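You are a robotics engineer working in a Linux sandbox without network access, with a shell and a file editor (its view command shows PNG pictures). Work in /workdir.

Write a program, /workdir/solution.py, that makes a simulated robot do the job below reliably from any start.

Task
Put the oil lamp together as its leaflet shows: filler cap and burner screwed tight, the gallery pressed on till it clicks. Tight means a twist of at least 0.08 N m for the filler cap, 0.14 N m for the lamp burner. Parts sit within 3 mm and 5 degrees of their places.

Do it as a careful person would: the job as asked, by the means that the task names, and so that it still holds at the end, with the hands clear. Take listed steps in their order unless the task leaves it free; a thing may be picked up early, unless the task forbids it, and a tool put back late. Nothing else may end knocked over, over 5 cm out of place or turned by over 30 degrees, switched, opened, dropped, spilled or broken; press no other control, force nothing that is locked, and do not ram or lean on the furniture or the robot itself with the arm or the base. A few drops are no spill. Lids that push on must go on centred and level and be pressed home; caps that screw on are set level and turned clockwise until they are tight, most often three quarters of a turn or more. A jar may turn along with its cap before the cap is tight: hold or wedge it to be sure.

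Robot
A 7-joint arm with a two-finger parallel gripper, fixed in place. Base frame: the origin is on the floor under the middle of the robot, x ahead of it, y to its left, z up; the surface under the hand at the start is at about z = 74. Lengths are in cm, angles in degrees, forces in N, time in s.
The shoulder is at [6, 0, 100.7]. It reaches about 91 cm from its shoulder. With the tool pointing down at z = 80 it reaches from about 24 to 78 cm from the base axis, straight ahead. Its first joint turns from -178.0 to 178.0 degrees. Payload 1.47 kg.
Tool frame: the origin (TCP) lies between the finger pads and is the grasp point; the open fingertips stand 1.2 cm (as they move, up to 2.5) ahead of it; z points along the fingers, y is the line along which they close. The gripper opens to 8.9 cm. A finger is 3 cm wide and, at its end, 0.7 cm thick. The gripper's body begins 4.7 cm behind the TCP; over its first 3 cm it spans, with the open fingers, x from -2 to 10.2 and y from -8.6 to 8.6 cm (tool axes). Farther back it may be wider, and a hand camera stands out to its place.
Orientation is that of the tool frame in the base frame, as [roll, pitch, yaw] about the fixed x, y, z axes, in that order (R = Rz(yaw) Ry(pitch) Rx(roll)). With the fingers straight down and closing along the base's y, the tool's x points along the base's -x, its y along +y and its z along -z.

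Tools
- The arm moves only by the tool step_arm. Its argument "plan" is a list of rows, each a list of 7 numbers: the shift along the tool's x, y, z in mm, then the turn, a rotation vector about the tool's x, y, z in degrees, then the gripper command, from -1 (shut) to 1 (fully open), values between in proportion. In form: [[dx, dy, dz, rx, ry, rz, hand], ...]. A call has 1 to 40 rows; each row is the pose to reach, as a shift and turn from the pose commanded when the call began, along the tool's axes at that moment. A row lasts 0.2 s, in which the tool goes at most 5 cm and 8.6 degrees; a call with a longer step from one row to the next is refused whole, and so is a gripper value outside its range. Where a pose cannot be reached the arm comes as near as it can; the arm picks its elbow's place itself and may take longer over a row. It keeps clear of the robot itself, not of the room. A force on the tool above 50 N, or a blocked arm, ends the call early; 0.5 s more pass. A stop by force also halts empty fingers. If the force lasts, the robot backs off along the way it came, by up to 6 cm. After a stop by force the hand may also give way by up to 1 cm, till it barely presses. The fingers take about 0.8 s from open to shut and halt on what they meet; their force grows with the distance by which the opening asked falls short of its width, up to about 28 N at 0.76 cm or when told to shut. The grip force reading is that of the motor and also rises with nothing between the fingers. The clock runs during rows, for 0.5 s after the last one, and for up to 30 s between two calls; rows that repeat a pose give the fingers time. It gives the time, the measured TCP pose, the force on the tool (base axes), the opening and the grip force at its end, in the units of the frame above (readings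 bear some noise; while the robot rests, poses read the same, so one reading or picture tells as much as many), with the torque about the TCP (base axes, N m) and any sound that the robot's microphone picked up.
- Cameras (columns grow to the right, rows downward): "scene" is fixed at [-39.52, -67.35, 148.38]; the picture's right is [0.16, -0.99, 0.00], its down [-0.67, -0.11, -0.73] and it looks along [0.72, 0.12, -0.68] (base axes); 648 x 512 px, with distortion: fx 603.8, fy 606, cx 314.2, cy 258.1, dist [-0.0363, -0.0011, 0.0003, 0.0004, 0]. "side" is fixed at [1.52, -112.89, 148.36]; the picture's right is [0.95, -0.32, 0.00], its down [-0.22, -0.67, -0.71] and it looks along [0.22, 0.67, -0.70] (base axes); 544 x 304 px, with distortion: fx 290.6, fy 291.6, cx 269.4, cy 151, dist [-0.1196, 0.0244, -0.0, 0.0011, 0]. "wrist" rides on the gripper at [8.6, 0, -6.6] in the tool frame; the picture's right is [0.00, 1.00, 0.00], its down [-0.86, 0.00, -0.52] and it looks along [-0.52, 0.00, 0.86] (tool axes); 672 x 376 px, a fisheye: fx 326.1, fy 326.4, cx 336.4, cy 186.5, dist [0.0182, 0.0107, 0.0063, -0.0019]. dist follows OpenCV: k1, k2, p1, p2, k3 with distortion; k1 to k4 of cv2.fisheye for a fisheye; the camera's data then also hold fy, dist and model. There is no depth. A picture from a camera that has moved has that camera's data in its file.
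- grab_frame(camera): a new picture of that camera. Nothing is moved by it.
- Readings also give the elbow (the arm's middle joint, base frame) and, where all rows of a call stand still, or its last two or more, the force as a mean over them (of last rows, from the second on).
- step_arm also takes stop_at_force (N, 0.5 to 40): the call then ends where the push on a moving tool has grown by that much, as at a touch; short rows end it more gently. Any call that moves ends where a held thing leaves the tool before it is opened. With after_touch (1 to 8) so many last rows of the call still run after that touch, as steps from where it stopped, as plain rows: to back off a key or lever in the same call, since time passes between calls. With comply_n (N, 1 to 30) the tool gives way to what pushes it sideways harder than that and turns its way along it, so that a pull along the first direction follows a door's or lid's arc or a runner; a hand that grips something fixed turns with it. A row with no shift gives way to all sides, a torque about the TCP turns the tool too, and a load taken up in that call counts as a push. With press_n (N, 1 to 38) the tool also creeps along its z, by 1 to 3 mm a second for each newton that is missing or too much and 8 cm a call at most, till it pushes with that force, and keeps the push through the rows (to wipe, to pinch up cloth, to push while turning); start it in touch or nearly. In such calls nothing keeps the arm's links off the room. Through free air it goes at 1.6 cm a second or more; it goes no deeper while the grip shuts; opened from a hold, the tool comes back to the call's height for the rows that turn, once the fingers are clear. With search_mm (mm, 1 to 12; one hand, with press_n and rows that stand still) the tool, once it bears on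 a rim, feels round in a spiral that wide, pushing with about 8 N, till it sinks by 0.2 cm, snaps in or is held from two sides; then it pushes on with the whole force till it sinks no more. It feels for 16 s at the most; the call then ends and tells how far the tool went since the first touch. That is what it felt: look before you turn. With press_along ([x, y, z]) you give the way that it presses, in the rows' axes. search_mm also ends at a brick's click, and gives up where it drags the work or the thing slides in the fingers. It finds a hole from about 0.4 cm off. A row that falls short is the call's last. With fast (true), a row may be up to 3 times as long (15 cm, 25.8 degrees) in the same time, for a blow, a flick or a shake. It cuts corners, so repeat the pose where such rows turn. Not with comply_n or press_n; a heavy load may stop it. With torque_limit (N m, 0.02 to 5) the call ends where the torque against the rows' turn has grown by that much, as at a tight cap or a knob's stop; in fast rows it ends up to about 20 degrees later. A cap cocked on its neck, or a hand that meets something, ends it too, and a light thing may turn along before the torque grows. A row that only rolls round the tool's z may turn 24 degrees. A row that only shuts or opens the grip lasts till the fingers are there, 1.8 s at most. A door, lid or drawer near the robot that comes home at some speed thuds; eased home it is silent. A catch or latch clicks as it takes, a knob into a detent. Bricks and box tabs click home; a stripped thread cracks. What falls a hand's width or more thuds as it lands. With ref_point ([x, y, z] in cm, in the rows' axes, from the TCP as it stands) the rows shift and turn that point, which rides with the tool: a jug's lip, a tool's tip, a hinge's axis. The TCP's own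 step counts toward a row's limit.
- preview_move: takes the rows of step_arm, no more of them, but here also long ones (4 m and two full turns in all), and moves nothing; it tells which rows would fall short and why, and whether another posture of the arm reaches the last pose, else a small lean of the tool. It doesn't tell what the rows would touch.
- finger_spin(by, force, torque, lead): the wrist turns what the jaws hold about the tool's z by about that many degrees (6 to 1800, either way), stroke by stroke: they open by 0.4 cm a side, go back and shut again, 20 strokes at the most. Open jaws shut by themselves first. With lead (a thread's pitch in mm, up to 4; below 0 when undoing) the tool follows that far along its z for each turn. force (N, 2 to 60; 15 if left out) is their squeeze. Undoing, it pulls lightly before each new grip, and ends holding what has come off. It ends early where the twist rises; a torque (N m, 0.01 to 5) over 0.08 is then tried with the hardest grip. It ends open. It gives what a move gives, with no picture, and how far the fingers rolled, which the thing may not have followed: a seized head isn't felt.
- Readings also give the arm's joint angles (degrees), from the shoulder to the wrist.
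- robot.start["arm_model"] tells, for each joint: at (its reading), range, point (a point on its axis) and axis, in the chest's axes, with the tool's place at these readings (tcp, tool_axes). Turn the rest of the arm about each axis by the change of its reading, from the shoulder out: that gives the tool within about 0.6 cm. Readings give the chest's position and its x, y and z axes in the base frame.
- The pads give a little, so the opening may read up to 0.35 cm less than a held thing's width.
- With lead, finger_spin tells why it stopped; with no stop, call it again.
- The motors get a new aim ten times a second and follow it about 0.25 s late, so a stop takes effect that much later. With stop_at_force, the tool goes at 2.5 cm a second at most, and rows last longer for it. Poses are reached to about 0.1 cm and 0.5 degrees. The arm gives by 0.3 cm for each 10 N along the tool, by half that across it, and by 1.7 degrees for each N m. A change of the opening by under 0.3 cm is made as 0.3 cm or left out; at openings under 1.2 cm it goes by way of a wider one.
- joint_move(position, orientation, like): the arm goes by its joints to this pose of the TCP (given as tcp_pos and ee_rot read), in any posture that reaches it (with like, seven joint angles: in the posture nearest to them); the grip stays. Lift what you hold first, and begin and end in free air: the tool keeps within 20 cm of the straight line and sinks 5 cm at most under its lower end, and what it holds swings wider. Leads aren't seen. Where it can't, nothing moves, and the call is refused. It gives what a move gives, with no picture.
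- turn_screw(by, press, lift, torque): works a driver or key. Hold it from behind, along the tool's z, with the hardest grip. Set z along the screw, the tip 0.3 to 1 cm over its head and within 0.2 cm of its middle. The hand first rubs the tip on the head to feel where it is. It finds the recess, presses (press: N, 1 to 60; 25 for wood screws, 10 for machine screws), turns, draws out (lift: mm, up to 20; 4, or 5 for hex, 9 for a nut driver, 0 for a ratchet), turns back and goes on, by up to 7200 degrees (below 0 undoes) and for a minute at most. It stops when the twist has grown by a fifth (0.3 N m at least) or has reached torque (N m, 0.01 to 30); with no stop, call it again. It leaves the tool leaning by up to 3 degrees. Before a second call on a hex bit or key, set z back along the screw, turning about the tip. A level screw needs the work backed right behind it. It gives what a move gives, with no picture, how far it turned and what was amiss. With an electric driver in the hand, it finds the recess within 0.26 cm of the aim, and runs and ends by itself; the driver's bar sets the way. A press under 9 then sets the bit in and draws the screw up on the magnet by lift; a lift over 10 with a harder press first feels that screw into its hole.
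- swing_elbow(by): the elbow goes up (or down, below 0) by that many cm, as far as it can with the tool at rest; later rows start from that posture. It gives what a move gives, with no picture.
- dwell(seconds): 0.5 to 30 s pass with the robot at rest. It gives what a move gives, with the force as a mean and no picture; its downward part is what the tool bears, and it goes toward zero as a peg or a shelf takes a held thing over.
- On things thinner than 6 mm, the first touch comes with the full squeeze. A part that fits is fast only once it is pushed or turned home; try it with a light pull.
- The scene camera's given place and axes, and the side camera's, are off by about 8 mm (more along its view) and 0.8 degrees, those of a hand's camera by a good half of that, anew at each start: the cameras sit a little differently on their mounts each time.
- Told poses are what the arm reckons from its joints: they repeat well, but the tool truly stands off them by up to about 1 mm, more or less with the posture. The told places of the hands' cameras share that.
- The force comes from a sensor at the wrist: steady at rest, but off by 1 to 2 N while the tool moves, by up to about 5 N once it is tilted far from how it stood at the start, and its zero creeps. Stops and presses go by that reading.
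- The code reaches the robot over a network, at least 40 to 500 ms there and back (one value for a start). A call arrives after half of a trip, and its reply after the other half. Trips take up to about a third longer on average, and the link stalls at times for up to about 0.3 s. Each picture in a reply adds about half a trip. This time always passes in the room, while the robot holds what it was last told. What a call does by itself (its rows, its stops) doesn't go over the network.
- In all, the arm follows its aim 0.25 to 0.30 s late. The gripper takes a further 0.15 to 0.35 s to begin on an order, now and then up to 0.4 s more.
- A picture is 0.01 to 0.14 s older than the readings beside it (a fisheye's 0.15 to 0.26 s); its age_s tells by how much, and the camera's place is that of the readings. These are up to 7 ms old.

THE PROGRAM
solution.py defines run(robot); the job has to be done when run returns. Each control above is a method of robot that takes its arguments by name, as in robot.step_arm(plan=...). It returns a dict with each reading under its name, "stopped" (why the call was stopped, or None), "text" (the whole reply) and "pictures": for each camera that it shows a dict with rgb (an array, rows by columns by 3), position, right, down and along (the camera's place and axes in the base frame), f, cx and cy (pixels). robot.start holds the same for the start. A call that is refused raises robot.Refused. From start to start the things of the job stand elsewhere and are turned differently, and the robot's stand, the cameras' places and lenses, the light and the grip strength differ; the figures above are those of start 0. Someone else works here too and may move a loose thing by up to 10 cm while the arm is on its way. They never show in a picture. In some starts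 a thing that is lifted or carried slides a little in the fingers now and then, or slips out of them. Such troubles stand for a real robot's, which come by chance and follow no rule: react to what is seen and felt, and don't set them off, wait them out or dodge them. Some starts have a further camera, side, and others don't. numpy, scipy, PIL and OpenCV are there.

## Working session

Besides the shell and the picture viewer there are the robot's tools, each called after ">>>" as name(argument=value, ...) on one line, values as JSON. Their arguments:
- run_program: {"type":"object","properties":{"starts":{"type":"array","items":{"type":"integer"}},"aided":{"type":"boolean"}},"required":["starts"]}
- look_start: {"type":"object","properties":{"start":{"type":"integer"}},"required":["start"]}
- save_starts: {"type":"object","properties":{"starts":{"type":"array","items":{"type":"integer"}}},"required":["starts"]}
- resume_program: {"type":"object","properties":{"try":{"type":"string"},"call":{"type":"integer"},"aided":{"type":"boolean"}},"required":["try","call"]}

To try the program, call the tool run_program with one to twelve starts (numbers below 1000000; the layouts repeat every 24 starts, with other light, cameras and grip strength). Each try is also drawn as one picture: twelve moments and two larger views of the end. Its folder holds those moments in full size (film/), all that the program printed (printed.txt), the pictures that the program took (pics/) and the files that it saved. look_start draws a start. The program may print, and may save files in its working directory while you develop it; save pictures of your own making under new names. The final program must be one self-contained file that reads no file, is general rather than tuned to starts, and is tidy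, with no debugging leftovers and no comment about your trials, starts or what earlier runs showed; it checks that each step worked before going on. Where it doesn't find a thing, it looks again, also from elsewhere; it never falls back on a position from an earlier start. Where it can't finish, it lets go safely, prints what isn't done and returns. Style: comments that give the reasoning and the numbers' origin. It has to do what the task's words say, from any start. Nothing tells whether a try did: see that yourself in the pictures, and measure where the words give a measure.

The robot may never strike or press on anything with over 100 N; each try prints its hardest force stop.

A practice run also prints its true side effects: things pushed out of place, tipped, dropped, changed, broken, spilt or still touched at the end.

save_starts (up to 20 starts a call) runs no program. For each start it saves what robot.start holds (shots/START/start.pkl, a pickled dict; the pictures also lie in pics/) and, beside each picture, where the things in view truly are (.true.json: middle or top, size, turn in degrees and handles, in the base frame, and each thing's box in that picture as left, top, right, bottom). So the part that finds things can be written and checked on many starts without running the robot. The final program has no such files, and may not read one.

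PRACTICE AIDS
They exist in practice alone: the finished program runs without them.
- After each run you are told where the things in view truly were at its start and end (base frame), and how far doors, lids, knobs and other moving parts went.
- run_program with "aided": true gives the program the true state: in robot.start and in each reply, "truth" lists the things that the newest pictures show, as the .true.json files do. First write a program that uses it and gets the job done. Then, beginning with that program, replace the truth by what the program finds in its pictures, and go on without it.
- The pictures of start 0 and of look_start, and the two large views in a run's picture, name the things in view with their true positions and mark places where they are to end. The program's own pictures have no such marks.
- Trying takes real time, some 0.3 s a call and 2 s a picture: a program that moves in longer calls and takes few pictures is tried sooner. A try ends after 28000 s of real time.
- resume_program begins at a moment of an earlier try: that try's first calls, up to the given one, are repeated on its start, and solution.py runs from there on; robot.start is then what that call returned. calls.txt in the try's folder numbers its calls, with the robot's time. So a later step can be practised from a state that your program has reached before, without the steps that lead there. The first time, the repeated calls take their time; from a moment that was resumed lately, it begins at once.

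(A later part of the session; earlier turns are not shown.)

View /workdir/runs/033_start71/film.png

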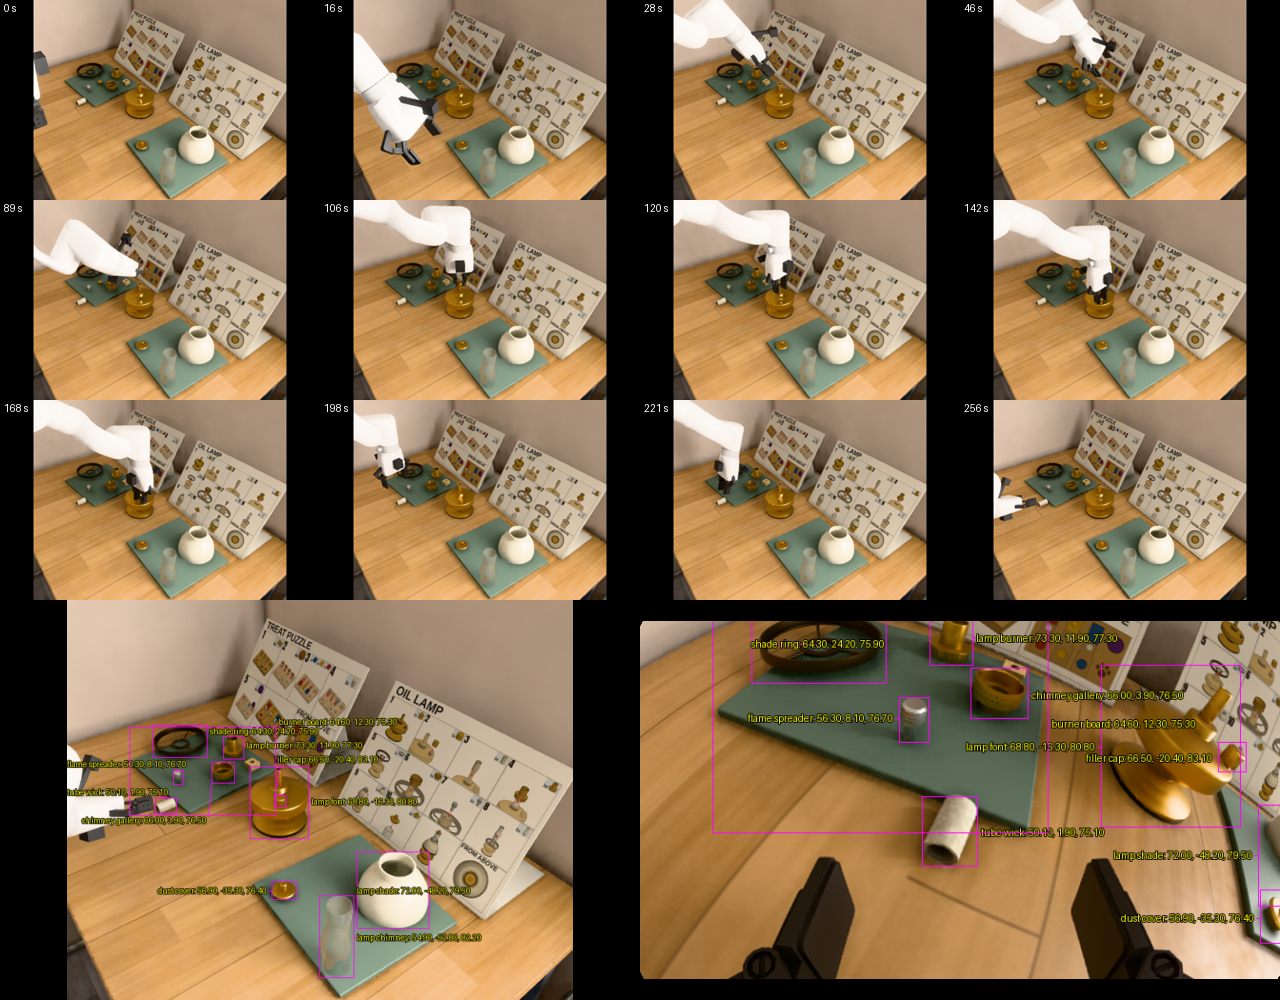

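```bash
cd /workdir; wc -l src/*.py; cat src/a_head.py src/b_shape.py src/c_vision.py
```

```text
   52 src/a_head.py
  144 src/b_shape.py
  227 src/c_vision.py
   66 src/d_hand.py
  124 src/e_arm.py
   61 src/f_parts.py
  121 src/g_table.py
  173 src/h_find.py
  112 src/i_plan.py
  186 src/j_work.py
  394 src/k_job.py
 1660 total
"""Put an oil lamp together in the order of its leaflet."""
from collections import Counter
from dataclasses import dataclass
from functools import cached_property, lru_cache
from itertools import product

import cv2
import numpy as np
from scipy.ndimage import median_filter, minimum_filter
from scipy.spatial.transform import Rotation
from scipy.stats import siegelslopes

UP = np.array([0.0, 0.0, 1.0])
TABLE = 74.0


class Trouble(Exception):
    """A step went wrong in a way that a fresh look and another attempt may put right."""


def first(entry):
    return entry[0]


def unit(v):
    v = np.asarray(v, float)
    return v / (np.linalg.norm(v, axis=-1, keepdims=True) + 1e-12)


def turn(axis, degrees):
    return Rotation.from_rotvec(unit(axis) * np.radians(degrees)).as_matrix()


def heading(degrees):
    radians = np.radians(degrees)
    return np.stack([np.cos(radians), np.sin(radians), 0 * radians], -1)


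def azimuth(v):
    return float(np.degrees(np.arctan2(v[1], v[0])))


def angle(a, b):
    return float(np.degrees(np.arccos(np.clip(unit(a) @ unit(b), -1, 1))))


def swing(a, b):
    """The shortest rotation that takes direction a to direction b."""
    axis = np.cross(a, b)
    if np.linalg.norm(axis) < 1e-9:
        axis = np.cross(a, [0.6, 0.8, 0.0] if abs(a[2]) > 0.5 else UP)
    return turn(axis, angle(a, b))


def spread(counts):
    """For items with these counts: each item's index that often, and even shares between 0 and 1."""
    counts = counts.astype(int)
    index = np.repeat(np.arange(len(counts)), counts)
    return index, (np.arange(len(index)) - (np.cumsum(counts) - counts)[index] + 0.5) / counts[index]


def spun(rz, phi):
    return np.stack([rz[:, 0] * np.cos(phi), rz[:, 0] * np.sin(phi), rz[:, 1]], 1)


class Shape:
    """A turned part: closed outlines of (radius, height), counterclockwise."""

    CELL, HALO = 0.04, 4.0

    def __init__(self, *loops, clear=False):
        loops = [np.array(loop, float) for loop in loops]
        self.outline, self.clear = np.concatenate(loops), clear
        self.radius, self.height = self.outline.max(0)
        self.bound = np.hypot(self.radius, self.height / 2)
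        sides = [np.roll(loop, -1, 0) - loop for loop in loops]
        self.sides = np.concatenate(sides)
        self.normals = unit(self.sides[:, ::-1] * [1, -1])
        self.before = unit(np.concatenate([np.roll(s, 1, 0) for s in sides])[:, ::-1] * [1, -1])
        self.sharp = (self.normals * self.before).sum(1) < np.cos(np.radians(50))
        # The tilts at which it can rest on level ground: on a wide side of its hull.
        hull = cv2.convexHull(np.r_[self.outline, self.outline * [-1, 1]].astype(np.float32))[:, 0]
        faces = np.roll(hull, -1, 0) - hull
        wide = faces[(faces[:, 1] >= 0) & (np.linalg.norm(faces, axis=1) > 0.22 * self.height)]
        self.rests = {round(tilt) for tilt in np.degrees(np.arctan2(wide[:, 1], wide[:, 0]))}
        # A table of the signed distance to the part, over radius and height.
        solid = np.zeros([int(size / self.CELL) for size in (self.height + 2 * self.HALO, self.radius + self.HALO)], np.uint8)
        for loop in loops:
            cv2.fillPoly(solid, [np.round((loop + [0, self.HALO]) / self.CELL).astype(np.int32)], 1)
        outside, inside = (cv2.distanceTransform(m, cv2.DIST_L2, cv2.DIST_MASK_PRECISE) for m in (1 - solid, solid))
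        self.gaps = (outside - inside + solid) * self.CELL

    def distance(self, points):
        """Signed distance from points in the part's own frame, up to HALO."""
        rows, columns = self.gaps.shape
        row = np.clip((points[..., 2] + self.HALO) / self.CELL + 0.5, 0, rows - 1).astype(int)
        column = np.minimum(np.hypot(points[..., 0], points[..., 1]) / self.CELL + 0.5, columns - 1).astype(int)
        return self.gaps[row, column]

    def covers(self, radii):
        """Whether the standing part, seen from above, covers these radii."""
        return np.interp(radii, np.arange(self.gaps.shape[1]) * self.CELL, self.gaps.min(0)) < 0.2

    def skin(self, gap):
        """Points about `gap` apart on the part's surface."""
        k, share = spread(np.ceil(np.linalg.norm(self.sides, axis=1) / gap))
        rz = np.r_[self.outline, self.outline[k] + self.sides[k] * share[:, None]]
        k, share = spread(np.ceil(2 * np.pi * rz[:, 0] / gap))
        return spun(rz[k], 2 * np.pi * share)

    def hides(self, points, eye):
        """Which points the part hides from the eye, all in the part's own frame."""
        rays = unit(eye - points)
        middle = np.array([0, 0, self.height / 2]) - points
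        miss = (middle ** 2).sum(1) - np.maximum((middle * rays).sum(1), 0) ** 2
        near = np.flatnonzero(miss < self.bound ** 2)
        (x, y, z), (dx, dy, dz) = points[near].T[..., None], rays[near].T[..., None]
        # Each side of the outline sweeps a cone, which a ray meets at the roots of a quadratic.
        (nr, nz), (r0, z0) = self.normals.T, self.outline.T
        level, climb = nr * r0 + nz * (z0 - z), -nz * dz
        a = nr ** 2 * (dx * dx + dy * dy) - climb ** 2
        b = nr ** 2 * (x * dx + y * dy) - level * climb
        square = b * b - a * (nr ** 2 * (x * x + y * y) - level ** 2)
        hidden = np.zeros(len(points), bool)
        for sign in (1, -1):
            t = (sign * np.sqrt(np.maximum(square, 0)) - b) / (a + 1e-12)
            dr, dh = np.hypot(x + t * dx, y + t * dy) - r0, z + t * dz - z0
            share = (dr * self.sides[:, 0] + dh * self.sides[:, 1]) / (self.sides ** 2).sum(1)
            on_side = (np.abs(dr * nr + dh * nz) < 1e-3) & (share >= 0) & (share <= 1)
            hidden[near] |= (on_side & (t > 0.25)).any(1)
        return hidden

    def edges(self, eye, gap):
        """Points on the rims and contours that the eye sees, and their tangents."""
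        far, bearing = np.hypot(eye[0], eye[1]) + 1e-6, np.arctan2(eye[1], eye[0])
        # A rim shows where one of its two faces turns away, or where it is a sharp crease.
        k, share = spread(np.ceil(2 * np.pi * self.outline[:, 0] / gap))
        phi, rz = share * 2 * np.pi, self.outline[k]
        sight = np.stack([far * np.cos(phi) - rz[:, 0], eye[2] - rz[:, 1]], 1)
        a, b = (self.normals[k] * sight).sum(1), (self.before[k] * sight).sum(1)
        keep = (a * b < 0) | (self.sharp[k] & ((a > 0) | self.clear))
        phi = phi[keep] + bearing
        points, tangents = [spun(rz[keep], phi)], [np.c_[-np.sin(phi), np.cos(phi), 0 * phi]]
        # A wall's contour lies where the line of sight grazes it.
        k, share = spread(np.round(np.linalg.norm(self.sides, axis=1) / gap))
        rz, n = self.outline[k] + self.sides[k] * share[:, None], self.normals[k]
        cosine = (n[:, 0] * rz[:, 0] - n[:, 1] * (eye[2] - rz[:, 1])) / (n[:, 0] * far + 1e-9)
        keep = (np.abs(cosine) < 1) & (n[:, 0] > 0.05)
        for sign in (1, -1):
            phi = bearing + sign * np.arccos(cosine[keep])
            points.append(spun(rz[keep], phi))
            tangents.append(spun(unit(self.sides[k[keep]]), phi))
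        points, tangents = np.concatenate(points), np.concatenate(tangents)
        seen = np.ones(len(points), bool) if self.clear else ~self.hides(points, eye)
        return points[seen], tangents[seen]


class Body:
    """A shape at a place: the middle of its underside, and the direction of its axis."""

    def __init__(self, shape, base, axis=UP):
        self.shape, self.base, self.axis = shape, np.array(base, float), unit(axis)
        self.frame = swing(UP, self.axis)

    def at(self, height):
        return self.base + self.axis * height

    @property
    def middle(self):
        return self.at(self.shape.height / 2)

    @property
    def tilt(self):
        return angle(self.axis, UP)

    def moved(self, rotation, shift):
        return Body(self.shape, rotation @ self.base + shift, rotation @ self.axis)

    def flipped(self):
        return Body(self.shape, self.at(self.shape.height), -self.axis)

    def skin(self, gap):
        return self.shape.skin(gap) @ self.frame.T + self.base

    def local(self, points):
        return (points - self.base) @ self.frame

    def distance(self, points):
        return self.shape.distance(self.local(points))

    def hides(self, points, eye):
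        return self.shape.hides(self.local(points), self.local(eye))

    def edges(self, eye, gap):
        points, tangents = self.shape.edges(self.local(eye), gap)
        return points @ self.frame.T + self.base, tangents @ self.frame.T


# Shadows and highlights change the brightness alone, so a change of hue counts more.
HUE_WEIGHT = 2.45
# A change from one pixel to the next, as a share of the light there, that wood grain doesn't reach.
FAINT_EDGE = 0.1


class View:
    """A picture with its camera; `mount` corrects the told place and axes of the camera."""

    def __init__(self, picture, mount=np.zeros(6)):
        self.lens = {k: picture.get(k) for k in ("f", "fy", "cx", "cy", "dist", "model")}
        self.told = np.array(picture["position"], float), np.array([picture[k] for k in ("right", "down", "along")])
        self.image = blur(picture["rgb"].astype(np.float32), 0.6)
        self.light = blur(self.image.mean(2), 4) + 25
        self.blocked = np.zeros(self.light.shape, np.uint8)
        self.correct(mount)

    def add_fingers(self, p, R, opening):
        """Note where the hand's own fingers are in a picture of its camera."""
        for box in finger_boxes(opening):
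            self.block(placed(box_points(box + [-0.12, 0.12], 9), p, R))
        points, tangents = pad_edges(opening)
        self.pads = placed(points, p, R), tangents @ R.T

    def correct(self, mount):
        position, axes = self.told
        self.eye = position + mount[:3] @ axes
        self.axes = Rotation.from_rotvec(mount[3:]).as_matrix().T @ axes

    def project(self, points):
        x, y, z = np.moveaxis((points - self.eye) @ self.axes.T, -1, 0)
        k = self.lens["dist"]
        if self.lens["model"] == "fisheye":
            r = np.sqrt(x * x + y * y) + 1e-9
            theta = np.minimum(np.arctan2(r, z), 1.5)
            t = theta * theta
            scale = theta * (1 + t * (k[0] + t * (k[1] + t * (k[2] + t * k[3])))) / r
        else:
            z = np.maximum(z, 1e-3)
            t = np.minimum((x * x + y * y) / (z * z), 2.0)
            scale = (1 + t * (k[0] + t * k[1])) / z
        return np.stack([self.lens["f"] * x * scale + self.lens["cx"], self.lens["fy"] * y * scale + self.lens["cy"]], -1)

    def block(self, points):
        """Ignore the pixels that a convex thing with these points covers."""
        cv2.fillConvexPoly(self.blocked, cv2.convexHull(np.round(self.project(points)).astype(np.int32)), 1)

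    def shows(self, pixels, border=4):
        rows, columns = self.blocked.shape
        u, v = pixels[..., 0], pixels[..., 1]
        inside = (u > border) & (u < columns - border) & (v > border) & (v < rows - border)
        return inside & (self.blocked[np.clip(v, 0, rows - 1).astype(int), np.clip(u, 0, columns - 1).astype(int)] == 0)

    def pixel_size(self, point):
        return np.linalg.norm(point - self.eye) / self.lens["f"]

    @cached_property
    def materials(self):
        """For each material, how much each pixel looks like it (0 to 1).

        Colour ratios don't change with the exposure; the table's wood serves as the colour chart.
        """
        logs = np.log(self.image + 12)
        red, blue, level = logs[..., 0] - logs[..., 1], logs[..., 2] - logs[..., 1], logs[..., 1].copy()
        wooden = (np.abs(red - 0.3) < 0.12) & (np.abs(blue + 0.55) < 0.27) & (level > 3.8)
        if wooden.mean() > 0.05:
            red -= np.median(red[wooden]) - 0.3
        level -= np.median(level[wooden] if wooden.mean() > 0.05 else level)

        def above(x, limit, width):
            return np.clip((x - limit) / width + 0.5, 0, 1)

        lit, brass = above(level, -1.05, 0.3), above(-blue, 0.92, 0.2) * above(red, 0.0, 0.1)
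        return {"brass": brass, "dark": 1 - lit, "green": above(-red, 0.03, 0.06) * lit * above(blue, -0.6, 0.2),
                "wood": above(red, 0.21, 0.05) * (1 - brass) * lit,
                "pale": above(red, -0.06, 0.06) * above(-red, -0.22, 0.04) * above(blue, -0.42, 0.1) * lit}

    @cached_property
    def lines(self):
        """Cosine and sine of twice the direction of edges, scaled by how far they stand out from texture."""
        tint = unit(self.image + 10).astype(np.float32)
        changes = []
        for order in ((1, 0), (0, 1)):
            change = cv2.Sobel(self.image, cv2.CV_32F, *order, scale=1 / 8) / self.light[..., None]
            brighter = (change * tint).sum(2, keepdims=True) * tint
            changes.append(brighter + HUE_WEIGHT * (change - brighter))
        x, y = changes
        xx, yy, xy = (x * x).sum(2), (y * y).sum(2), (x * y).sum(2)
        field = np.dstack([xx - yy, 2 * xy]) / (xx + yy + FAINT_EDGE ** 2)[..., None]
        return blur(field, 0.8) - 0.7 * blur(field, 4)

    def outline(self, body, others=(), gap=3.0):
        """Visible edge points of a body: in space, in the picture, and their normals there."""
        points, tangents = body.edges(self.eye, gap * self.pixel_size(body.middle))
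        keep = self.shows(self.project(points))
        keep[keep] = ~self.hidden(points[keep], others)
        return self.trace(points[keep], tangents[keep])

    def trace(self, points, tangents):
        pixels = self.project(points)
        return points, pixels, unit(self.project(points + 0.01 * tangents) - pixels)[:, ::-1] * [1, -1]

    def hidden(self, points, bodies):
        hidden = np.zeros(len(points), bool)
        for body in bodies:
            if not body.shape.clear:
                hidden |= body.hides(points, self.eye)
        return hidden

    def agreement(self, pixels, normals):
        """For each point: about 0.5 where an edge runs across its normal, 0 on plain or cluttered ground."""
        x, y = normals.T
        found = sample(self.lines, pixels)
        return found[..., 0] * (x * x - y * y) + found[..., 1] * 2 * x * y

    def find_edges(self, pixels, normals, reach):
        """Along each normal, the offset in pixels of the likeliest edge, and how far to trust it."""
        steps = np.arange(-2 * np.ceil(reach) - 4, 2 * np.ceil(reach) + 5) / 2
        lines = pixels[:, None] + normals[:, None] * steps[:, None]
        beside = normals[:, None, ::-1] * [1.2, -1.2]
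        colours = sum(sample(self.image, lines + k * beside) for k in (-1, 0, 1)) / 3
        change = colours[:, 2:] - colours[:, :-2]
        brighter = (change * unit(colours[:, 1:-1] + 10)).sum(2)
        strength = np.sqrt(brighter ** 2 + HUE_WEIGHT ** 2 * np.maximum((change ** 2).sum(2) - brighter ** 2, 0))
        strength /= sample(self.light, pixels[:, None])
        a, b, c = strength[:, :-2], strength[:, 1:-1], strength[:, 2:]
        offsets = steps[2:-2] + 0.25 * (a - c) / np.minimum(a - 2 * b + c, -1e-9)
        trust = b * b / (b * b + FAINT_EDGE ** 2)
        merit = np.where((b >= a) & (b > c), trust * b ** 0.3 * np.exp(-(steps[2:-2] / reach) ** 2), 0)
        best = np.arange(len(pixels)), merit.argmax(1)
        found = merit[best] > 0
        return np.where(found, offsets[best], 0), trust[best] * found

    def equations(self, points, pixels, normals, reach):
        """For edge points: their pixels of offset for each cm along x, y and z, the offsets found, and weights."""
        if len(points) == 0:
            return np.zeros((0, 3)), np.zeros(0), np.zeros(0)
        offsets, trust = self.find_edges(pixels, normals, reach)
        moved = self.project(points[:, None] + 0.01 * np.eye(3))
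        lever = ((moved - pixels[:, None]) * normals[:, None]).sum(2) / 0.01
        # Neighbouring edge points err alike, so all together count as no more than 40 that are good to a pixel.
        return lever, offsets, trust / (1 + (offsets / (0.45 * reach)) ** 2) * min(1, 40 / len(points))


def blur(image, sigma):
    return cv2.GaussianBlur(image, (0, 0), sigma)


def sample(image, pixels):
    """The image at an array of pixel places."""
    grid = np.asarray(pixels, np.float32).reshape(-1, max(pixels.shape[-2], 1), 2)
    if not grid.size:
        return np.zeros(pixels.shape[:-1] + image.shape[2:])
    values = cv2.remap(image, grid, None, cv2.INTER_LINEAR, borderMode=cv2.BORDER_REPLICATE)
    return values.reshape(pixels.shape[:-1] + image.shape[2:])


def without(bodies, *left_out):
    return [body for body in bodies if all(body is not other for other in left_out)]


def fit(bodies, views, others=(), slack=(1, 1, 1, 20, 20), axes=np.eye(3), reaches=(5, 3, 2, 2)):
    """Move bodies as one till their edges meet those in the views.

    `slack` is how far they may be off: cm along the columns of `axes`, then degrees about the first two.
    """
    prior = np.diag(1 / np.r_[slack[:3], np.radians(slack[3:])] ** 2)
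    total = np.zeros(5)
    for reach in reaches:
        normal, right, middle = prior.copy(), -prior @ total, bodies[0].middle
        for view, body in product(views, bodies):
            points, pixels, normals = view.outline(body, [*others, *without(bodies, body)])
            lever, offsets, weights = view.equations(points, pixels, normals, reach)
            rows = np.c_[lever @ axes, np.cross(points - middle, lever) @ axes[:, :2]]
            normal += rows.T @ (rows * weights[:, None])
            right += rows.T @ (offsets * weights)
        step = np.linalg.solve(normal, right)
        total += step
        rotation = Rotation.from_rotvec(axes[:, :2] @ step[3:]).as_matrix()
        bodies = [body.moved(rotation, middle - rotation @ middle + axes @ step[:3]) for body in bodies]
    return bodies


def scan(bodies, shifts, views, others=()):
    """How well the views' edges bear out the bodies, for each of these shifts of them."""
    total, count = np.zeros(len(shifts)), 20
    for view, body in product(views, bodies):
        gap = 3.0 if len(shifts) == 1 else 2.5 + body.shape.bound
        points, _, normals = view.outline(body, [*others, *without(bodies, body)], gap)
        total += view.agreement(view.project(points + shifts[:, None]), normals).sum(1)
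        count += len(points)
    return total / count


def support(bodies, views, others=()):
    return scan(bodies, np.zeros((1, 3)), views, others)[0]


def calibrate(mount, bodies, views, reaches, with_pads):
    """Fit the hand camera's mount together with the places of upright bodies, the first of them on the table.

    The mount's error turns with the hand and the bodies don't, which tells the two apart.
    The finger pads, close to the lens, then tell a shift of the camera from a turn.
    """
    prior = np.diag(1 / np.r_[0.35, 0.35, 0.6, np.radians([0.4] * 3), 5, 5, 0.3, [5] * (3 * len(bodies) - 3)] ** 2)
    for reach in reaches:
        normal, right = prior.copy(), -prior[:, :9] @ np.r_[mount, 0, 0, bodies[0].base[2] - TABLE]
        for view, k in product(views, range(-with_pads, len(bodies))):
            traced = view.outline(bodies[k], without(bodies, bodies[k])) if k >= 0 else view.trace(*view.pads)
            lever, offsets, weights = view.equations(*traced, reach if k >= 0 else 1.5 * reach)
            rows = np.zeros((len(lever), len(prior)))
            rows[:, :6] = -np.c_[lever @ view.axes.T, np.cross(traced[0] - view.eye, lever) @ view.axes.T]
            if k >= 0:
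                rows[:, 6 + 3 * k:9 + 3 * k] = lever
            else:
                # The pads show the same in every view, so they mustn't count anew each time.
                weights = weights / 5
            normal += rows.T @ (rows * weights[:, None])
            right += rows.T @ (offsets * weights)
        step = np.linalg.solve(normal, right)
        mount = mount + step[:6]
        bodies = [body.moved(np.eye(3), shift) for body, shift in zip(bodies, step[6:].reshape(-1, 3))]
        for view in views:
            view.correct(mount)
    return mount, bodies
```

```bash
cd /workdir; cat src/d_hand.py src/e_arm.py src/f_parts.py src/g_table.py
```

```text
FULL_OPENING = 8.88
CAMERA = np.array([8.65, 0.0, -6.65])
CAMERA_AXIS = np.array([-0.517, 0.0, 0.856])


def fingertip(opening):
    """How far the fingertips stand ahead of the TCP: they ride on parallel links 5.5 cm long."""
    return np.sqrt(5.5 ** 2 - (opening / 2 - 0.9) ** 2) - 3.0


def finger_boxes(opening):
    """Pads, their backs, the knuckles and the outer links, as ranges of x, y and z in the tool frame."""
    y, z = opening / 2, fingertip(opening)
    one = [((-1.5, 1.5), (y, y + 0.7), (z - 4.2, z)),
           ((-0.9, 0.9), (y + 0.7, y + 1.35), (z - 4.2, z - 0.9)),
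           ((-1.5, 1.5), (y - 0.1, y + 2.1), (z - 7.0, z - 3.9)),
           ((-1.0, 1.0), (y + 2.1, y + 5.7 - 0.14 * opening), (-11.0, min(z - 5.2, -4.2)))]
    return np.array(one + [(xs, (-ys[1], -ys[0]), zs) for xs, ys, zs in one])


def finger_corners(opening):
    return np.array(list(product((-1.5, 0, 1.5), (-opening / 2, opening / 2), [fingertip(opening)])))


def pad_edges(opening):
    """Points and tangents on the straight edges of the open fingertips that the hand's camera sees against the room."""
    ends = np.array([[(-1.1, 0.12, 0), (1.0, 0.12, 0)], [(-1.43, 0, -2.4), (-1.43, 0, -0.5)],
                     [(1.3, 0.35, 0), (1.3, 0.6, 0)], [(1.4, 0.83, -0.8), (1.4, 0.83, -0.2)]])
    ends = ends + [0, opening / 2, fingertip(opening) + 0.08]
    starts, stops = np.r_[ends, ends * [1, -1, 1]].transpose(1, 0, 2)
    return np.linspace(starts, stops, 6).reshape(-1, 3), np.tile(unit(stops - starts), (6, 1))


def box_points(box, gap):
    """Points at most `gap` apart on the faces of a box."""
    ticks = [np.linspace(low, high, int(np.ceil((high - low) / gap)) + 1) for low, high in box]
    points = np.stack(np.meshgrid(*ticks), -1).reshape(-1, 3)
    return points[(points[:, :, None] == np.asarray(box)).any((1, 2))]


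def hand_boxes(opening):
    """The fingers, then the body, the wrist, the camera, its bracket and the box across from it, grown by 3 mm."""
    return np.r_[finger_boxes(opening), [
        ((-2.8, 2.8), (-5.5, 5.5), (-7.5, -4.4)),
        ((-4.0, 4.0), (-5.5, 5.5), (-16.0, -7.5)), ((-4.3, 4.3), (-4.3, 4.3), (-30.0, -16.0)),
        ((7.0, 10.8), (-1.8, 1.8), (-10.5, -6.5)), ((3.7, 8.3), (-1.2, 1.2), (-13.0, -9.0)),
        ((-6.5, -3.7), (-2.5, 2.5), (-12.5, -8.2))]]


@lru_cache
def hand_points(opening):
    """Points on the hand in the tool frame, densest on the pads."""
    gaps = [0.6, 1.0, 1.5, 2.0] * 2 + [1.7, 2.2, 3.0, 1.5, 2.0, 2.0]
    return np.concatenate([box_points(box, gap) for box, gap in zip(hand_boxes(opening), gaps)])


def placed(points, p, R):
    """Points of the tool frame in the base frame, for rows of tool poses."""
    return points @ np.swapaxes(R, -1, -2) + p[..., None, :]


def aim(yaw, tilt):
    """The tool leaning from straight down by `tilt` toward the heading `yaw`, where its camera then is."""
    return turn(UP, yaw) @ turn([0, 1, 0], -tilt) @ np.diag([1.0, -1.0, -1.0])


class Arm:
    """The robot's calls, in base-frame poses, and its kinematics."""

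    def __init__(self, robot):
        self.robot = robot
        self.opening, self.heard = FULL_OPENING, ""
        self.read(robot.start)
        model = robot.start["arm_model"]
        chest, chest_axes = np.array(robot.start["chest position"]), np.array(robot.start["chest axes"])
        self.limits = np.array(model["range"]).T
        tool_axes = Rotation.from_matrix((np.array(model["tool_axes"]) @ chest_axes).T).as_matrix()
        self.zero = np.array(model["at"]), np.array(model["tcp"]) @ chest_axes + chest, tool_axes
        self.pivots = np.array(model["point"]) @ chest_axes + chest
        self.hinges = unit(np.array(model["axis"]) @ chest_axes)
        self.shoulder = self.pivots[0]

    def read(self, reply):
        self.p = np.array(reply["tcp_pos"], float)
        self.R = Rotation.from_euler("xyz", reply["ee_rot"], degrees=True).as_matrix()
        self.q = np.array(reply["joint angles"], float)
        self.width = reply["gripper_width"]
        self.force = np.array(reply["force"], float)
        self.twist = reply["moment"][2]
        self.stopped = reply["stopped"] or ""
        self.heard += str(reply.get("heard") or "")

    @property
    def clicked(self):
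        return "snap" in self.heard or "click" in self.heard

    def forward(self, q):
        """Tool poses, joint places and joint axes for rows of joint angles."""
        q0, p0, R0 = self.zero
        change = np.radians(np.atleast_2d(q) - q0)[..., None, None]
        R, t = np.tile(np.eye(3), (len(change), 1, 1)), np.zeros(3)
        pivots, hinges = [], []
        for j, (pivot, hinge) in enumerate(zip(self.pivots, self.hinges)):
            pivots.append(R @ pivot + t)
            hinges.append(R @ hinge)
            K = np.cross(np.eye(3), hinge)
            R = R @ (np.eye(3) + np.sin(change[:, j]) * K + (1 - np.cos(change[:, j])) * K @ K)
            t = pivots[-1] - R @ pivot
        return R @ p0 + t, R @ R0, np.stack(pivots, 1), np.stack(hinges, 1)

    def inverse(self, p, R, q, rounds=40):
        """Joint angles near rows q that give poses (p, R) with the elbow up, and which of them do."""
        q = np.array(np.atleast_2d(q), float)
        for left in range(rounds, 0, -1):
            at, axes, pivots, hinges = self.forward(q)
            error = np.c_[(p - at) / 30, Rotation.from_matrix(R @ axes.transpose(0, 2, 1)).as_rotvec()]
            Jt = np.concatenate([np.cross(hinges, at[:, None] - pivots) / 30, hinges], 2)
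            J = Jt.transpose(0, 2, 1)
            wish = -np.radians(q) * [0, 0, 0.5, 0, 0.03, 0, 0] * (left > 6)
            rest = error[..., None] - J @ wish[..., None]
            step = wish + (Jt @ np.linalg.solve(J @ Jt + 1e-3 * np.eye(6), rest))[..., 0]
            step *= np.minimum(1, 0.5 / (np.abs(step).max(1, keepdims=True) + 1e-9))
            q = np.clip(q + np.degrees(step), self.limits[0] + 8, self.limits[1] - 8)
        return q, np.linalg.norm(error, axis=1) < 0.003

    def postures(self, p, R):
        """A posture for each of the poses (p, R), and a cost that is infinite where there is none."""
        p, R = np.reshape(p, (-1, 3)), np.reshape(R, (-1, 3, 3))
        bearing = np.arctan2(p[:, 1] - self.shoulder[1], p[:, 0] - self.shoulder[0])
        seed = np.tile([0.0, 20, 0, 100, 0, 60, 0], (len(p), 1))
        seed[:, 0] = np.degrees(bearing)
        # Start the last joint at the roll that the pose asks for.
        axes = self.forward(seed)[1]
        rest = Rotation.from_matrix(axes.transpose(0, 2, 1) @ R).as_quat()
        seed[:, 6] = (np.degrees(2 * np.arctan2(rest[:, 2], rest[:, 3])) + 180) % 360 - 180
        q, good = self.inverse(p, R, seed)
        # The arm is straight with its elbow joint at 23 degrees and folded at 160; near both it moves badly.
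        cramp = np.maximum(55 - q[:, 3], 0) + np.maximum(q[:, 3] - 135, 0)
        cost = np.abs(q[:, 2]) / 60 + (q[:, 4] / 100) ** 2 + (q[:, 6] / 130) ** 4 + (cramp / 16) ** 2
        return q, np.where(good & (q[:, 3] > 33) & (q[:, 3] < 155) & (np.abs(q[:, 2]) < 45), cost, np.inf)

    def bearing(self, p):
        return azimuth(p - self.shoulder)

    def run(self, poses, **options):
        """Send rows that lead through the poses, given in the base frame."""
        hand = float(np.clip(2 * self.opening / FULL_OPENING - 1, -1, 1))
        plan = [[*map(float, self.R.T @ (p - self.p) * 10),
                 *map(float, Rotation.from_matrix(self.R.T @ R).as_rotvec(degrees=True)), hand] for p, R in poses]
        self.read(self.robot.step_arm(plan=plan, **options))

    def move(self, p, R=None, stride=3.0, **options):
        """Go along a straight line in rows of at most `stride` cm."""
        swivel = Rotation.from_matrix(self.R.T @ (self.R if R is None else R)).as_rotvec()
        rows = int(np.clip(np.ceil(max(np.linalg.norm(p - self.p) / stride, np.linalg.norm(swivel) / 0.12)), 1, 39))
        shares = np.r_[1:rows + 1, rows] / rows
        self.run([(self.p + (p - self.p) * s, self.R @ Rotation.from_rotvec(swivel * s).as_matrix())
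                  for s in shares], **options)

    def shift(self, by, **options):
        self.move(self.p + by, **options)

    def roll(self, degrees, **options):
        """Turn about the fingers, clockwise as the hand sees it, by under half a turn."""
        rows = int(np.ceil(abs(degrees) / 15))
        self.run([(self.p, self.R @ turn(UP, degrees * row / rows)) for row in [*range(1, rows + 1), rows]], **options)

    def grip(self, opening):
        self.opening = min(opening, FULL_OPENING)
        self.run([(self.p, self.R)])

    def swing_through(self, stops):
        """Go by the joints through poses and their postures, in legs so short that the robot takes them as planned."""
        for p, R, posture in stops:
            postures = np.linspace(self.q, posture, int(np.abs(posture - self.q).max() / 100) + 2)[1:]
            places, axes = self.forward(postures[:-1])[:2]
            for like, at, turned in zip(postures, [*places, p], [*axes, R]):
                euler = Rotation.from_matrix(turned).as_euler("xyz", degrees=True)
                try:
                    self.read(self.robot.joint_move(position=at.tolist(), orientation=euler.tolist(), like=like.tolist()))
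                except self.robot.Refused:
                    # The same way, in short straight pieces.
                    for piece in [*zip(*self.forward(np.linspace(self.q, like, 7)[1:-1])[:2]), (at, turned)]:
                        self.move(*piece)
                if np.linalg.norm(at - self.p) > 1:
                    raise Trouble("the arm stopped on its way")
        # The arm is still settling when the call returns, and a picture is a quarter of a second old.
        self.read(self.robot.dwell(seconds=0.5))


@dataclass(eq=False)
class Part:
    """A part of the lamp. Its heights count from its underside, `meets` and `seat` from the font's."""

    name: str
    material: str
    shape: Shape
    grip: tuple = None  # width, lowest and highest point of the wall that the fingers take
    meets: float = 0.0  # where its underside first comes to a tight passage
    seat: float = 0.0  # where its underside ends
    travel: float = 0.0  # the last of its way, which takes screwing or pressing
    twist: float = 0.0  # N m that count as tight, if it screws on
    host: "Part" = None  # what it goes on or into

    @property
    def faint(self):
        """The least likeness that counts as this part: half of what a plain view of it gives."""
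        return 0.08 if self.shape.clear else 0.18

    @property
    def tilts(self):
        """The tilts to look for: those at which it rests, and two for leaning on something."""
        return {14, 28, *self.shape.rests}


# The outlines are measured in close pictures of the hand's camera; they are good to about 0.2 mm.
FONT = Part("font", "brass", Shape([
    (0, 0), (5.97, 0), (5.97, 0.5), (5.0, 1.0), (3.4, 1.72), (1.78, 2.2), (1.78, 2.8), (3.8, 3.66), (6.17, 5.26),
    (6.17, 7.4), (4.73, 8.0), (1.87, 8.47), (1.87, 9.8), (0.79, 9.8), (0.79, 13.55), (0.57, 13.55), (0.57, 10), (0, 10)]),
    (3.74, 8.5, 9.8))
NECK = Part("filler neck", "brass", Shape([(0, 0), (0.7, 0), (0.7, 1.2), (0, 1.2)]), seat=7.95)
NECK_OFFSET = 4.73
CAP = Part("filler cap", "brass", Shape([
    (0, 1.4), (0.8, 1.4), (0.8, 0), (1.06, 0), (1.06, 1.58), (0.91, 1.8), (0, 1.8)]),
    (2.17, 0.0, 1.6), 9.15, 8.2, travel=0.35, twist=0.08, host=NECK)
WICK = Part("wick", "pale", Shape([(0.87, 0), (1.16, 0), (1.16, 3.97), (0.87, 3.97)]), (2.31, 0.0, 3.97), 13.55, 9.8, host=FONT)
BURNER = Part("burner", "brass", Shape([
    (1.95, 0), (2.38, 0), (2.38, 1.33), (2.59, 1.33), (2.59, 1.46), (1.47, 1.46), (1.47, 4.66), (1.23, 4.66),
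    (1.23, 1.25), (1.95, 1.25)]), (2.93, 1.45, 4.66), 12.55, 8.67, travel=0.62, twist=0.14, host=FONT)
RING = Part("shade ring", "dark", Shape(
    [(5.98, 0.67), (6.86, 0.67), (6.86, 1.98), (6.66, 1.98), (6.66, 0.87), (5.98, 0.87)],
    [(1.54, 0), (2.39, 0), (2.39, 0.33), (1.54, 0.33)]), (0.3, 0.9, 1.98), 13.33, 10.12, host=BURNER)
GALLERY = Part("gallery", "brass", Shape([
    (1.53, 0), (1.85, 0), (1.85, 1.2), (2.55, 1.2), (2.55, 2.95), (2.28, 2.95), (2.28, 1.47), (1.53, 1.47)]),
    (5.09, 1.2, 2.95), 13.33, 10.62, travel=0.1, host=BURNER)
SPREADER = Part("flame spreader", "pale", Shape([
    (0, 0), (0.49, 0), (0.49, 1.6), (0.78, 1.6), (0.78, 2.0), (0.94, 2.12), (0.94, 3.15), (0.75, 3.4), (0, 3.4)]),
    (1.87, 2.12, 3.15), 13.55, 12.0, host=FONT)
CHIMNEY = Part("chimney", "pale", Shape([
    (0, 0), (2.18, 0), (2.18, 2.6), (2.47, 4.06), (2.62, 5.5), (2.46, 7.24), (1.93, 10.34), (1.82, 14.5), (0, 14.5)],
    clear=True), (3.78, 10.5, 14.5), 13.57, 12.07, host=GALLERY)
SHADE = Part("shade", "pale", Shape([
    (6.16, 0), (6.49, 0), (6.47, 1.62), (5.98, 3.86), (4.81, 6.0), (3.25, 7.3), (3.25, 9.0), (2.89, 9.0),
    (2.89, 7.3), (5.6, 4.1)]), (6.5, 7.3, 9.0), 12.1, 11.07, host=RING)
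COVER = Part("dust cover", "brass", Shape([
    (0, 0), (1.5, 0), (1.5, 0.7), (2.22, 0.7), (2.22, 0.92), (0.7, 1.2), (0.7, 2.6), (0, 2.8)]),
    (1.39, 1.2, 2.6), 26.57, 25.85, host=CHIMNEY)
LEAFLET_ORDER = CAP, WICK, BURNER, RING, GALLERY, SPREADER, CHIMNEY, SHADE, COVER
LARGEST_FIRST = SHADE, RING, BURNER, GALLERY, COVER, WICK, SPREADER, CAP, CHIMNEY


class Table:
    """What is known of the table: the ground's heights on a raster, and where the parts are.

    The raster's columns run along the table's front edge, its rows away from the robot.
    """

    CELL = 0.4

    def __init__(self, origin, bearing):
        self.axes = np.array([heading(bearing + 90), heading(bearing)])
        self.corner = origin * [1, 1, 0] + np.array([-75.0, 15.0]) @ self.axes
        steps = np.stack(np.meshgrid(np.arange(0, 150, self.CELL), np.arange(0, 100, self.CELL)), -1)
        self.points = self.corner + steps @ self.axes
        self.heights = np.full(steps.shape[:2], TABLE)
        self.bare = self.top = np.zeros(steps.shape[:2], bool)
        self.bodies = {}

    def others(self, *parts):
        return [body for part, body in self.bodies.items() if part not in parts]

    def read(self, raster, points):
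        cells = ((points - self.corner) @ self.axes.T / self.CELL + 0.5).astype(int)
        return raster[np.clip(cells[..., 1], 0, len(raster) - 1), np.clip(cells[..., 0], 0, raster.shape[1] - 1)]

    def headroom(self, points):
        """For rows of points: how near they come to the ground."""
        return (points[..., 2] - self.read(self.heights, points)).min(-1)

    def clearance(self, points, *left_out):
        """For rows of points: how near they come to the ground or to a part."""
        return np.minimum(self.headroom(points), nearest(points, self.others(*left_out)))

    def open_ground(self, margin, *left_out):
        """Cells of the table and its boards that lie outside the parts by this margin."""
        ground = self.top & (self.heights < TABLE + 3)
        for body in self.others(*left_out):
            ground &= np.linalg.norm((self.points - body.middle)[..., :2], axis=2) > body.shape.radius + margin
        return ground

    def looks(self, views, height, *materials):
        """For each view: how much the cells, raised to this height, look like the materials, and how well it sees them."""
        points = self.points + UP * height
        for view in views:
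            pixels = view.project(points)
            looks = sample(sum(view.materials[name] for name in materials), pixels)
            yield looks, view.shows(pixels) * unit(view.eye - points)[..., 2] ** 3

    def votes(self, views, height, *materials):
        """The share of the views that see the materials at this height; steep views count most."""
        looks, weights = map(np.array, zip(*self.looks(views, height, *materials)))
        return (looks * weights).sum(0) / (weights.sum(0) + 0.05)

    def peaks(self, raster, pattern, radius):
        """Places where the raster best matches a round pattern, a function of the radius, the best first."""
        reach = int(radius / self.CELL)
        radii = np.hypot(*np.mgrid[-reach:reach + 1, -reach:reach + 1]) * self.CELL
        inner, whole = pattern(radii), radii <= radius
        match = blur(cv2.filter2D(raster, -1, inner / inner.sum() - whole / whole.sum()), 1)
        tops = (match == cv2.dilate(match, np.ones((7, 7)))) & (match > 0.03) & (self.heights < TABLE + 3)
        return self.points[tops][np.argsort(-match[tops])]

    def boards(self, views):
        """Corner cells of the two largest green patches, each squared off over what stands on it."""
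        patches = largest_patches(self.votes(views, TABLE + 1, "green") > 0.5)[-2:]
        return [cv2.boxPoints(cv2.minAreaRect(patch)) for patch in patches]

    def map_ground(self, views):
        """Find the height of all that isn't a part: the boards, the block on one of them, the leaflets and the wall."""
        heights = np.full(self.heights.shape, TABLE)
        raised_wood = self.votes(views, TABLE + 2.6, "wood") > 0.5
        for corners in self.boards(views):
            board = cv2.fillConvexPoly(np.zeros(heights.shape, np.uint8), np.round(corners).astype(np.int32), 1)
            heights[board > 0] = TABLE + 1
            block = cv2.morphologyEx(raised_wood * cv2.erode(board, np.ones((5, 5))), cv2.MORPH_OPEN, np.ones((3, 3)))
            heights[cv2.dilate(block, np.ones((5, 5))) > 0] = TABLE + 2.7
        # Going outward, the table is free up to where no view sees wood any more. The leaflets stand in a line there.
        wood = np.max([blur(looks * (seen > 0), 2) for looks, seen in self.looks(views, TABLE, "wood", "green")], 0)
        self.bare = (wood > 0.6) | (heights > TABLE)
        top = cv2.convexHull(largest_patches(self.bare)[-1])
        self.top = cv2.fillConvexPoly(np.zeros(heights.shape, np.uint8), top, 1) > 0
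        start = int(20 / self.CELL)
        ends = start + np.cumsum(np.where(self.bare, 1, -3)[start:], 0).argmax(0)
        behind_boards = np.flatnonzero(heights.max(0) > TABLE)
        slope, offset = siegelslopes(ends[behind_boards], behind_boards)
        # The leaflets lean back by 27 degrees; 23 and a cm of margin are assumed.
        beyond = (np.arange(len(heights))[:, None] - offset - slope * np.arange(len(ends))) * self.CELL + 1
        # Past the table's ends there may be a wall.
        beside = minimum_filter(median_filter(ends, int(30 / self.CELL)), 11) < start + 10
        self.heights = np.maximum(heights, TABLE + np.where(beside, 200, 2.35 * beyond))

    def free_spot(self, part, shoulder):
        """A place on level ground with room for the part and the hand, about 55 cm out and far from the walls."""
        ground = self.open_ground(1, part) & self.bare & (minimum_filter(self.heights, 3) == -minimum_filter(-self.heights, 3))
        room = cv2.distanceTransform(ground.astype(np.uint8), cv2.DIST_L2, 5) * self.CELL
        offsets = (self.points - shoulder) @ self.axes.T
        merit = np.minimum(room, part.shape.bound + 8) - (np.linalg.norm(offsets, axis=2) - 55) ** 2 / 50 - offsets[..., 0] ** 2 / 500
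        best = np.unravel_index(merit.argmax(), merit.shape)
        return self.points[best] + UP * self.heights[best]

    def level_under(self, body):
        """The height of the ground if that bears the body evenly, or None where it may lean on a board's edge."""
        middle, footprint = (np.minimum(self.read(self.heights, points), TABLE + 1)
                             for points in (body.middle + 0.8 * heading(np.arange(0, 360, 45)), body.skin(1.0)))
        on_ground = body.skin(1.0)[:, 2].min() < middle.min() + 0.7
        return middle.min() if on_ground and footprint.max() <= middle.min() else None


def largest_patches(raster):
    """The outlines of the raster's patches, the largest last."""
    return sorted(cv2.findContours(raster.astype(np.uint8), cv2.RETR_EXTERNAL, cv2.CHAIN_APPROX_NONE)[0], key=cv2.contourArea)


def nearest(points, bodies):
    """For rows of points: how near they come to any of the bodies, up to the reach of their tables."""
    gaps = np.full(points.shape[:-1], Shape.HALO)
    for body in bodies:
        near = np.abs(points - body.middle).max(-1) < body.shape.bound + Shape.HALO
        gaps[near] = np.minimum(gaps[near], body.distance(points[near]))
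    return gaps.min(-1)
```

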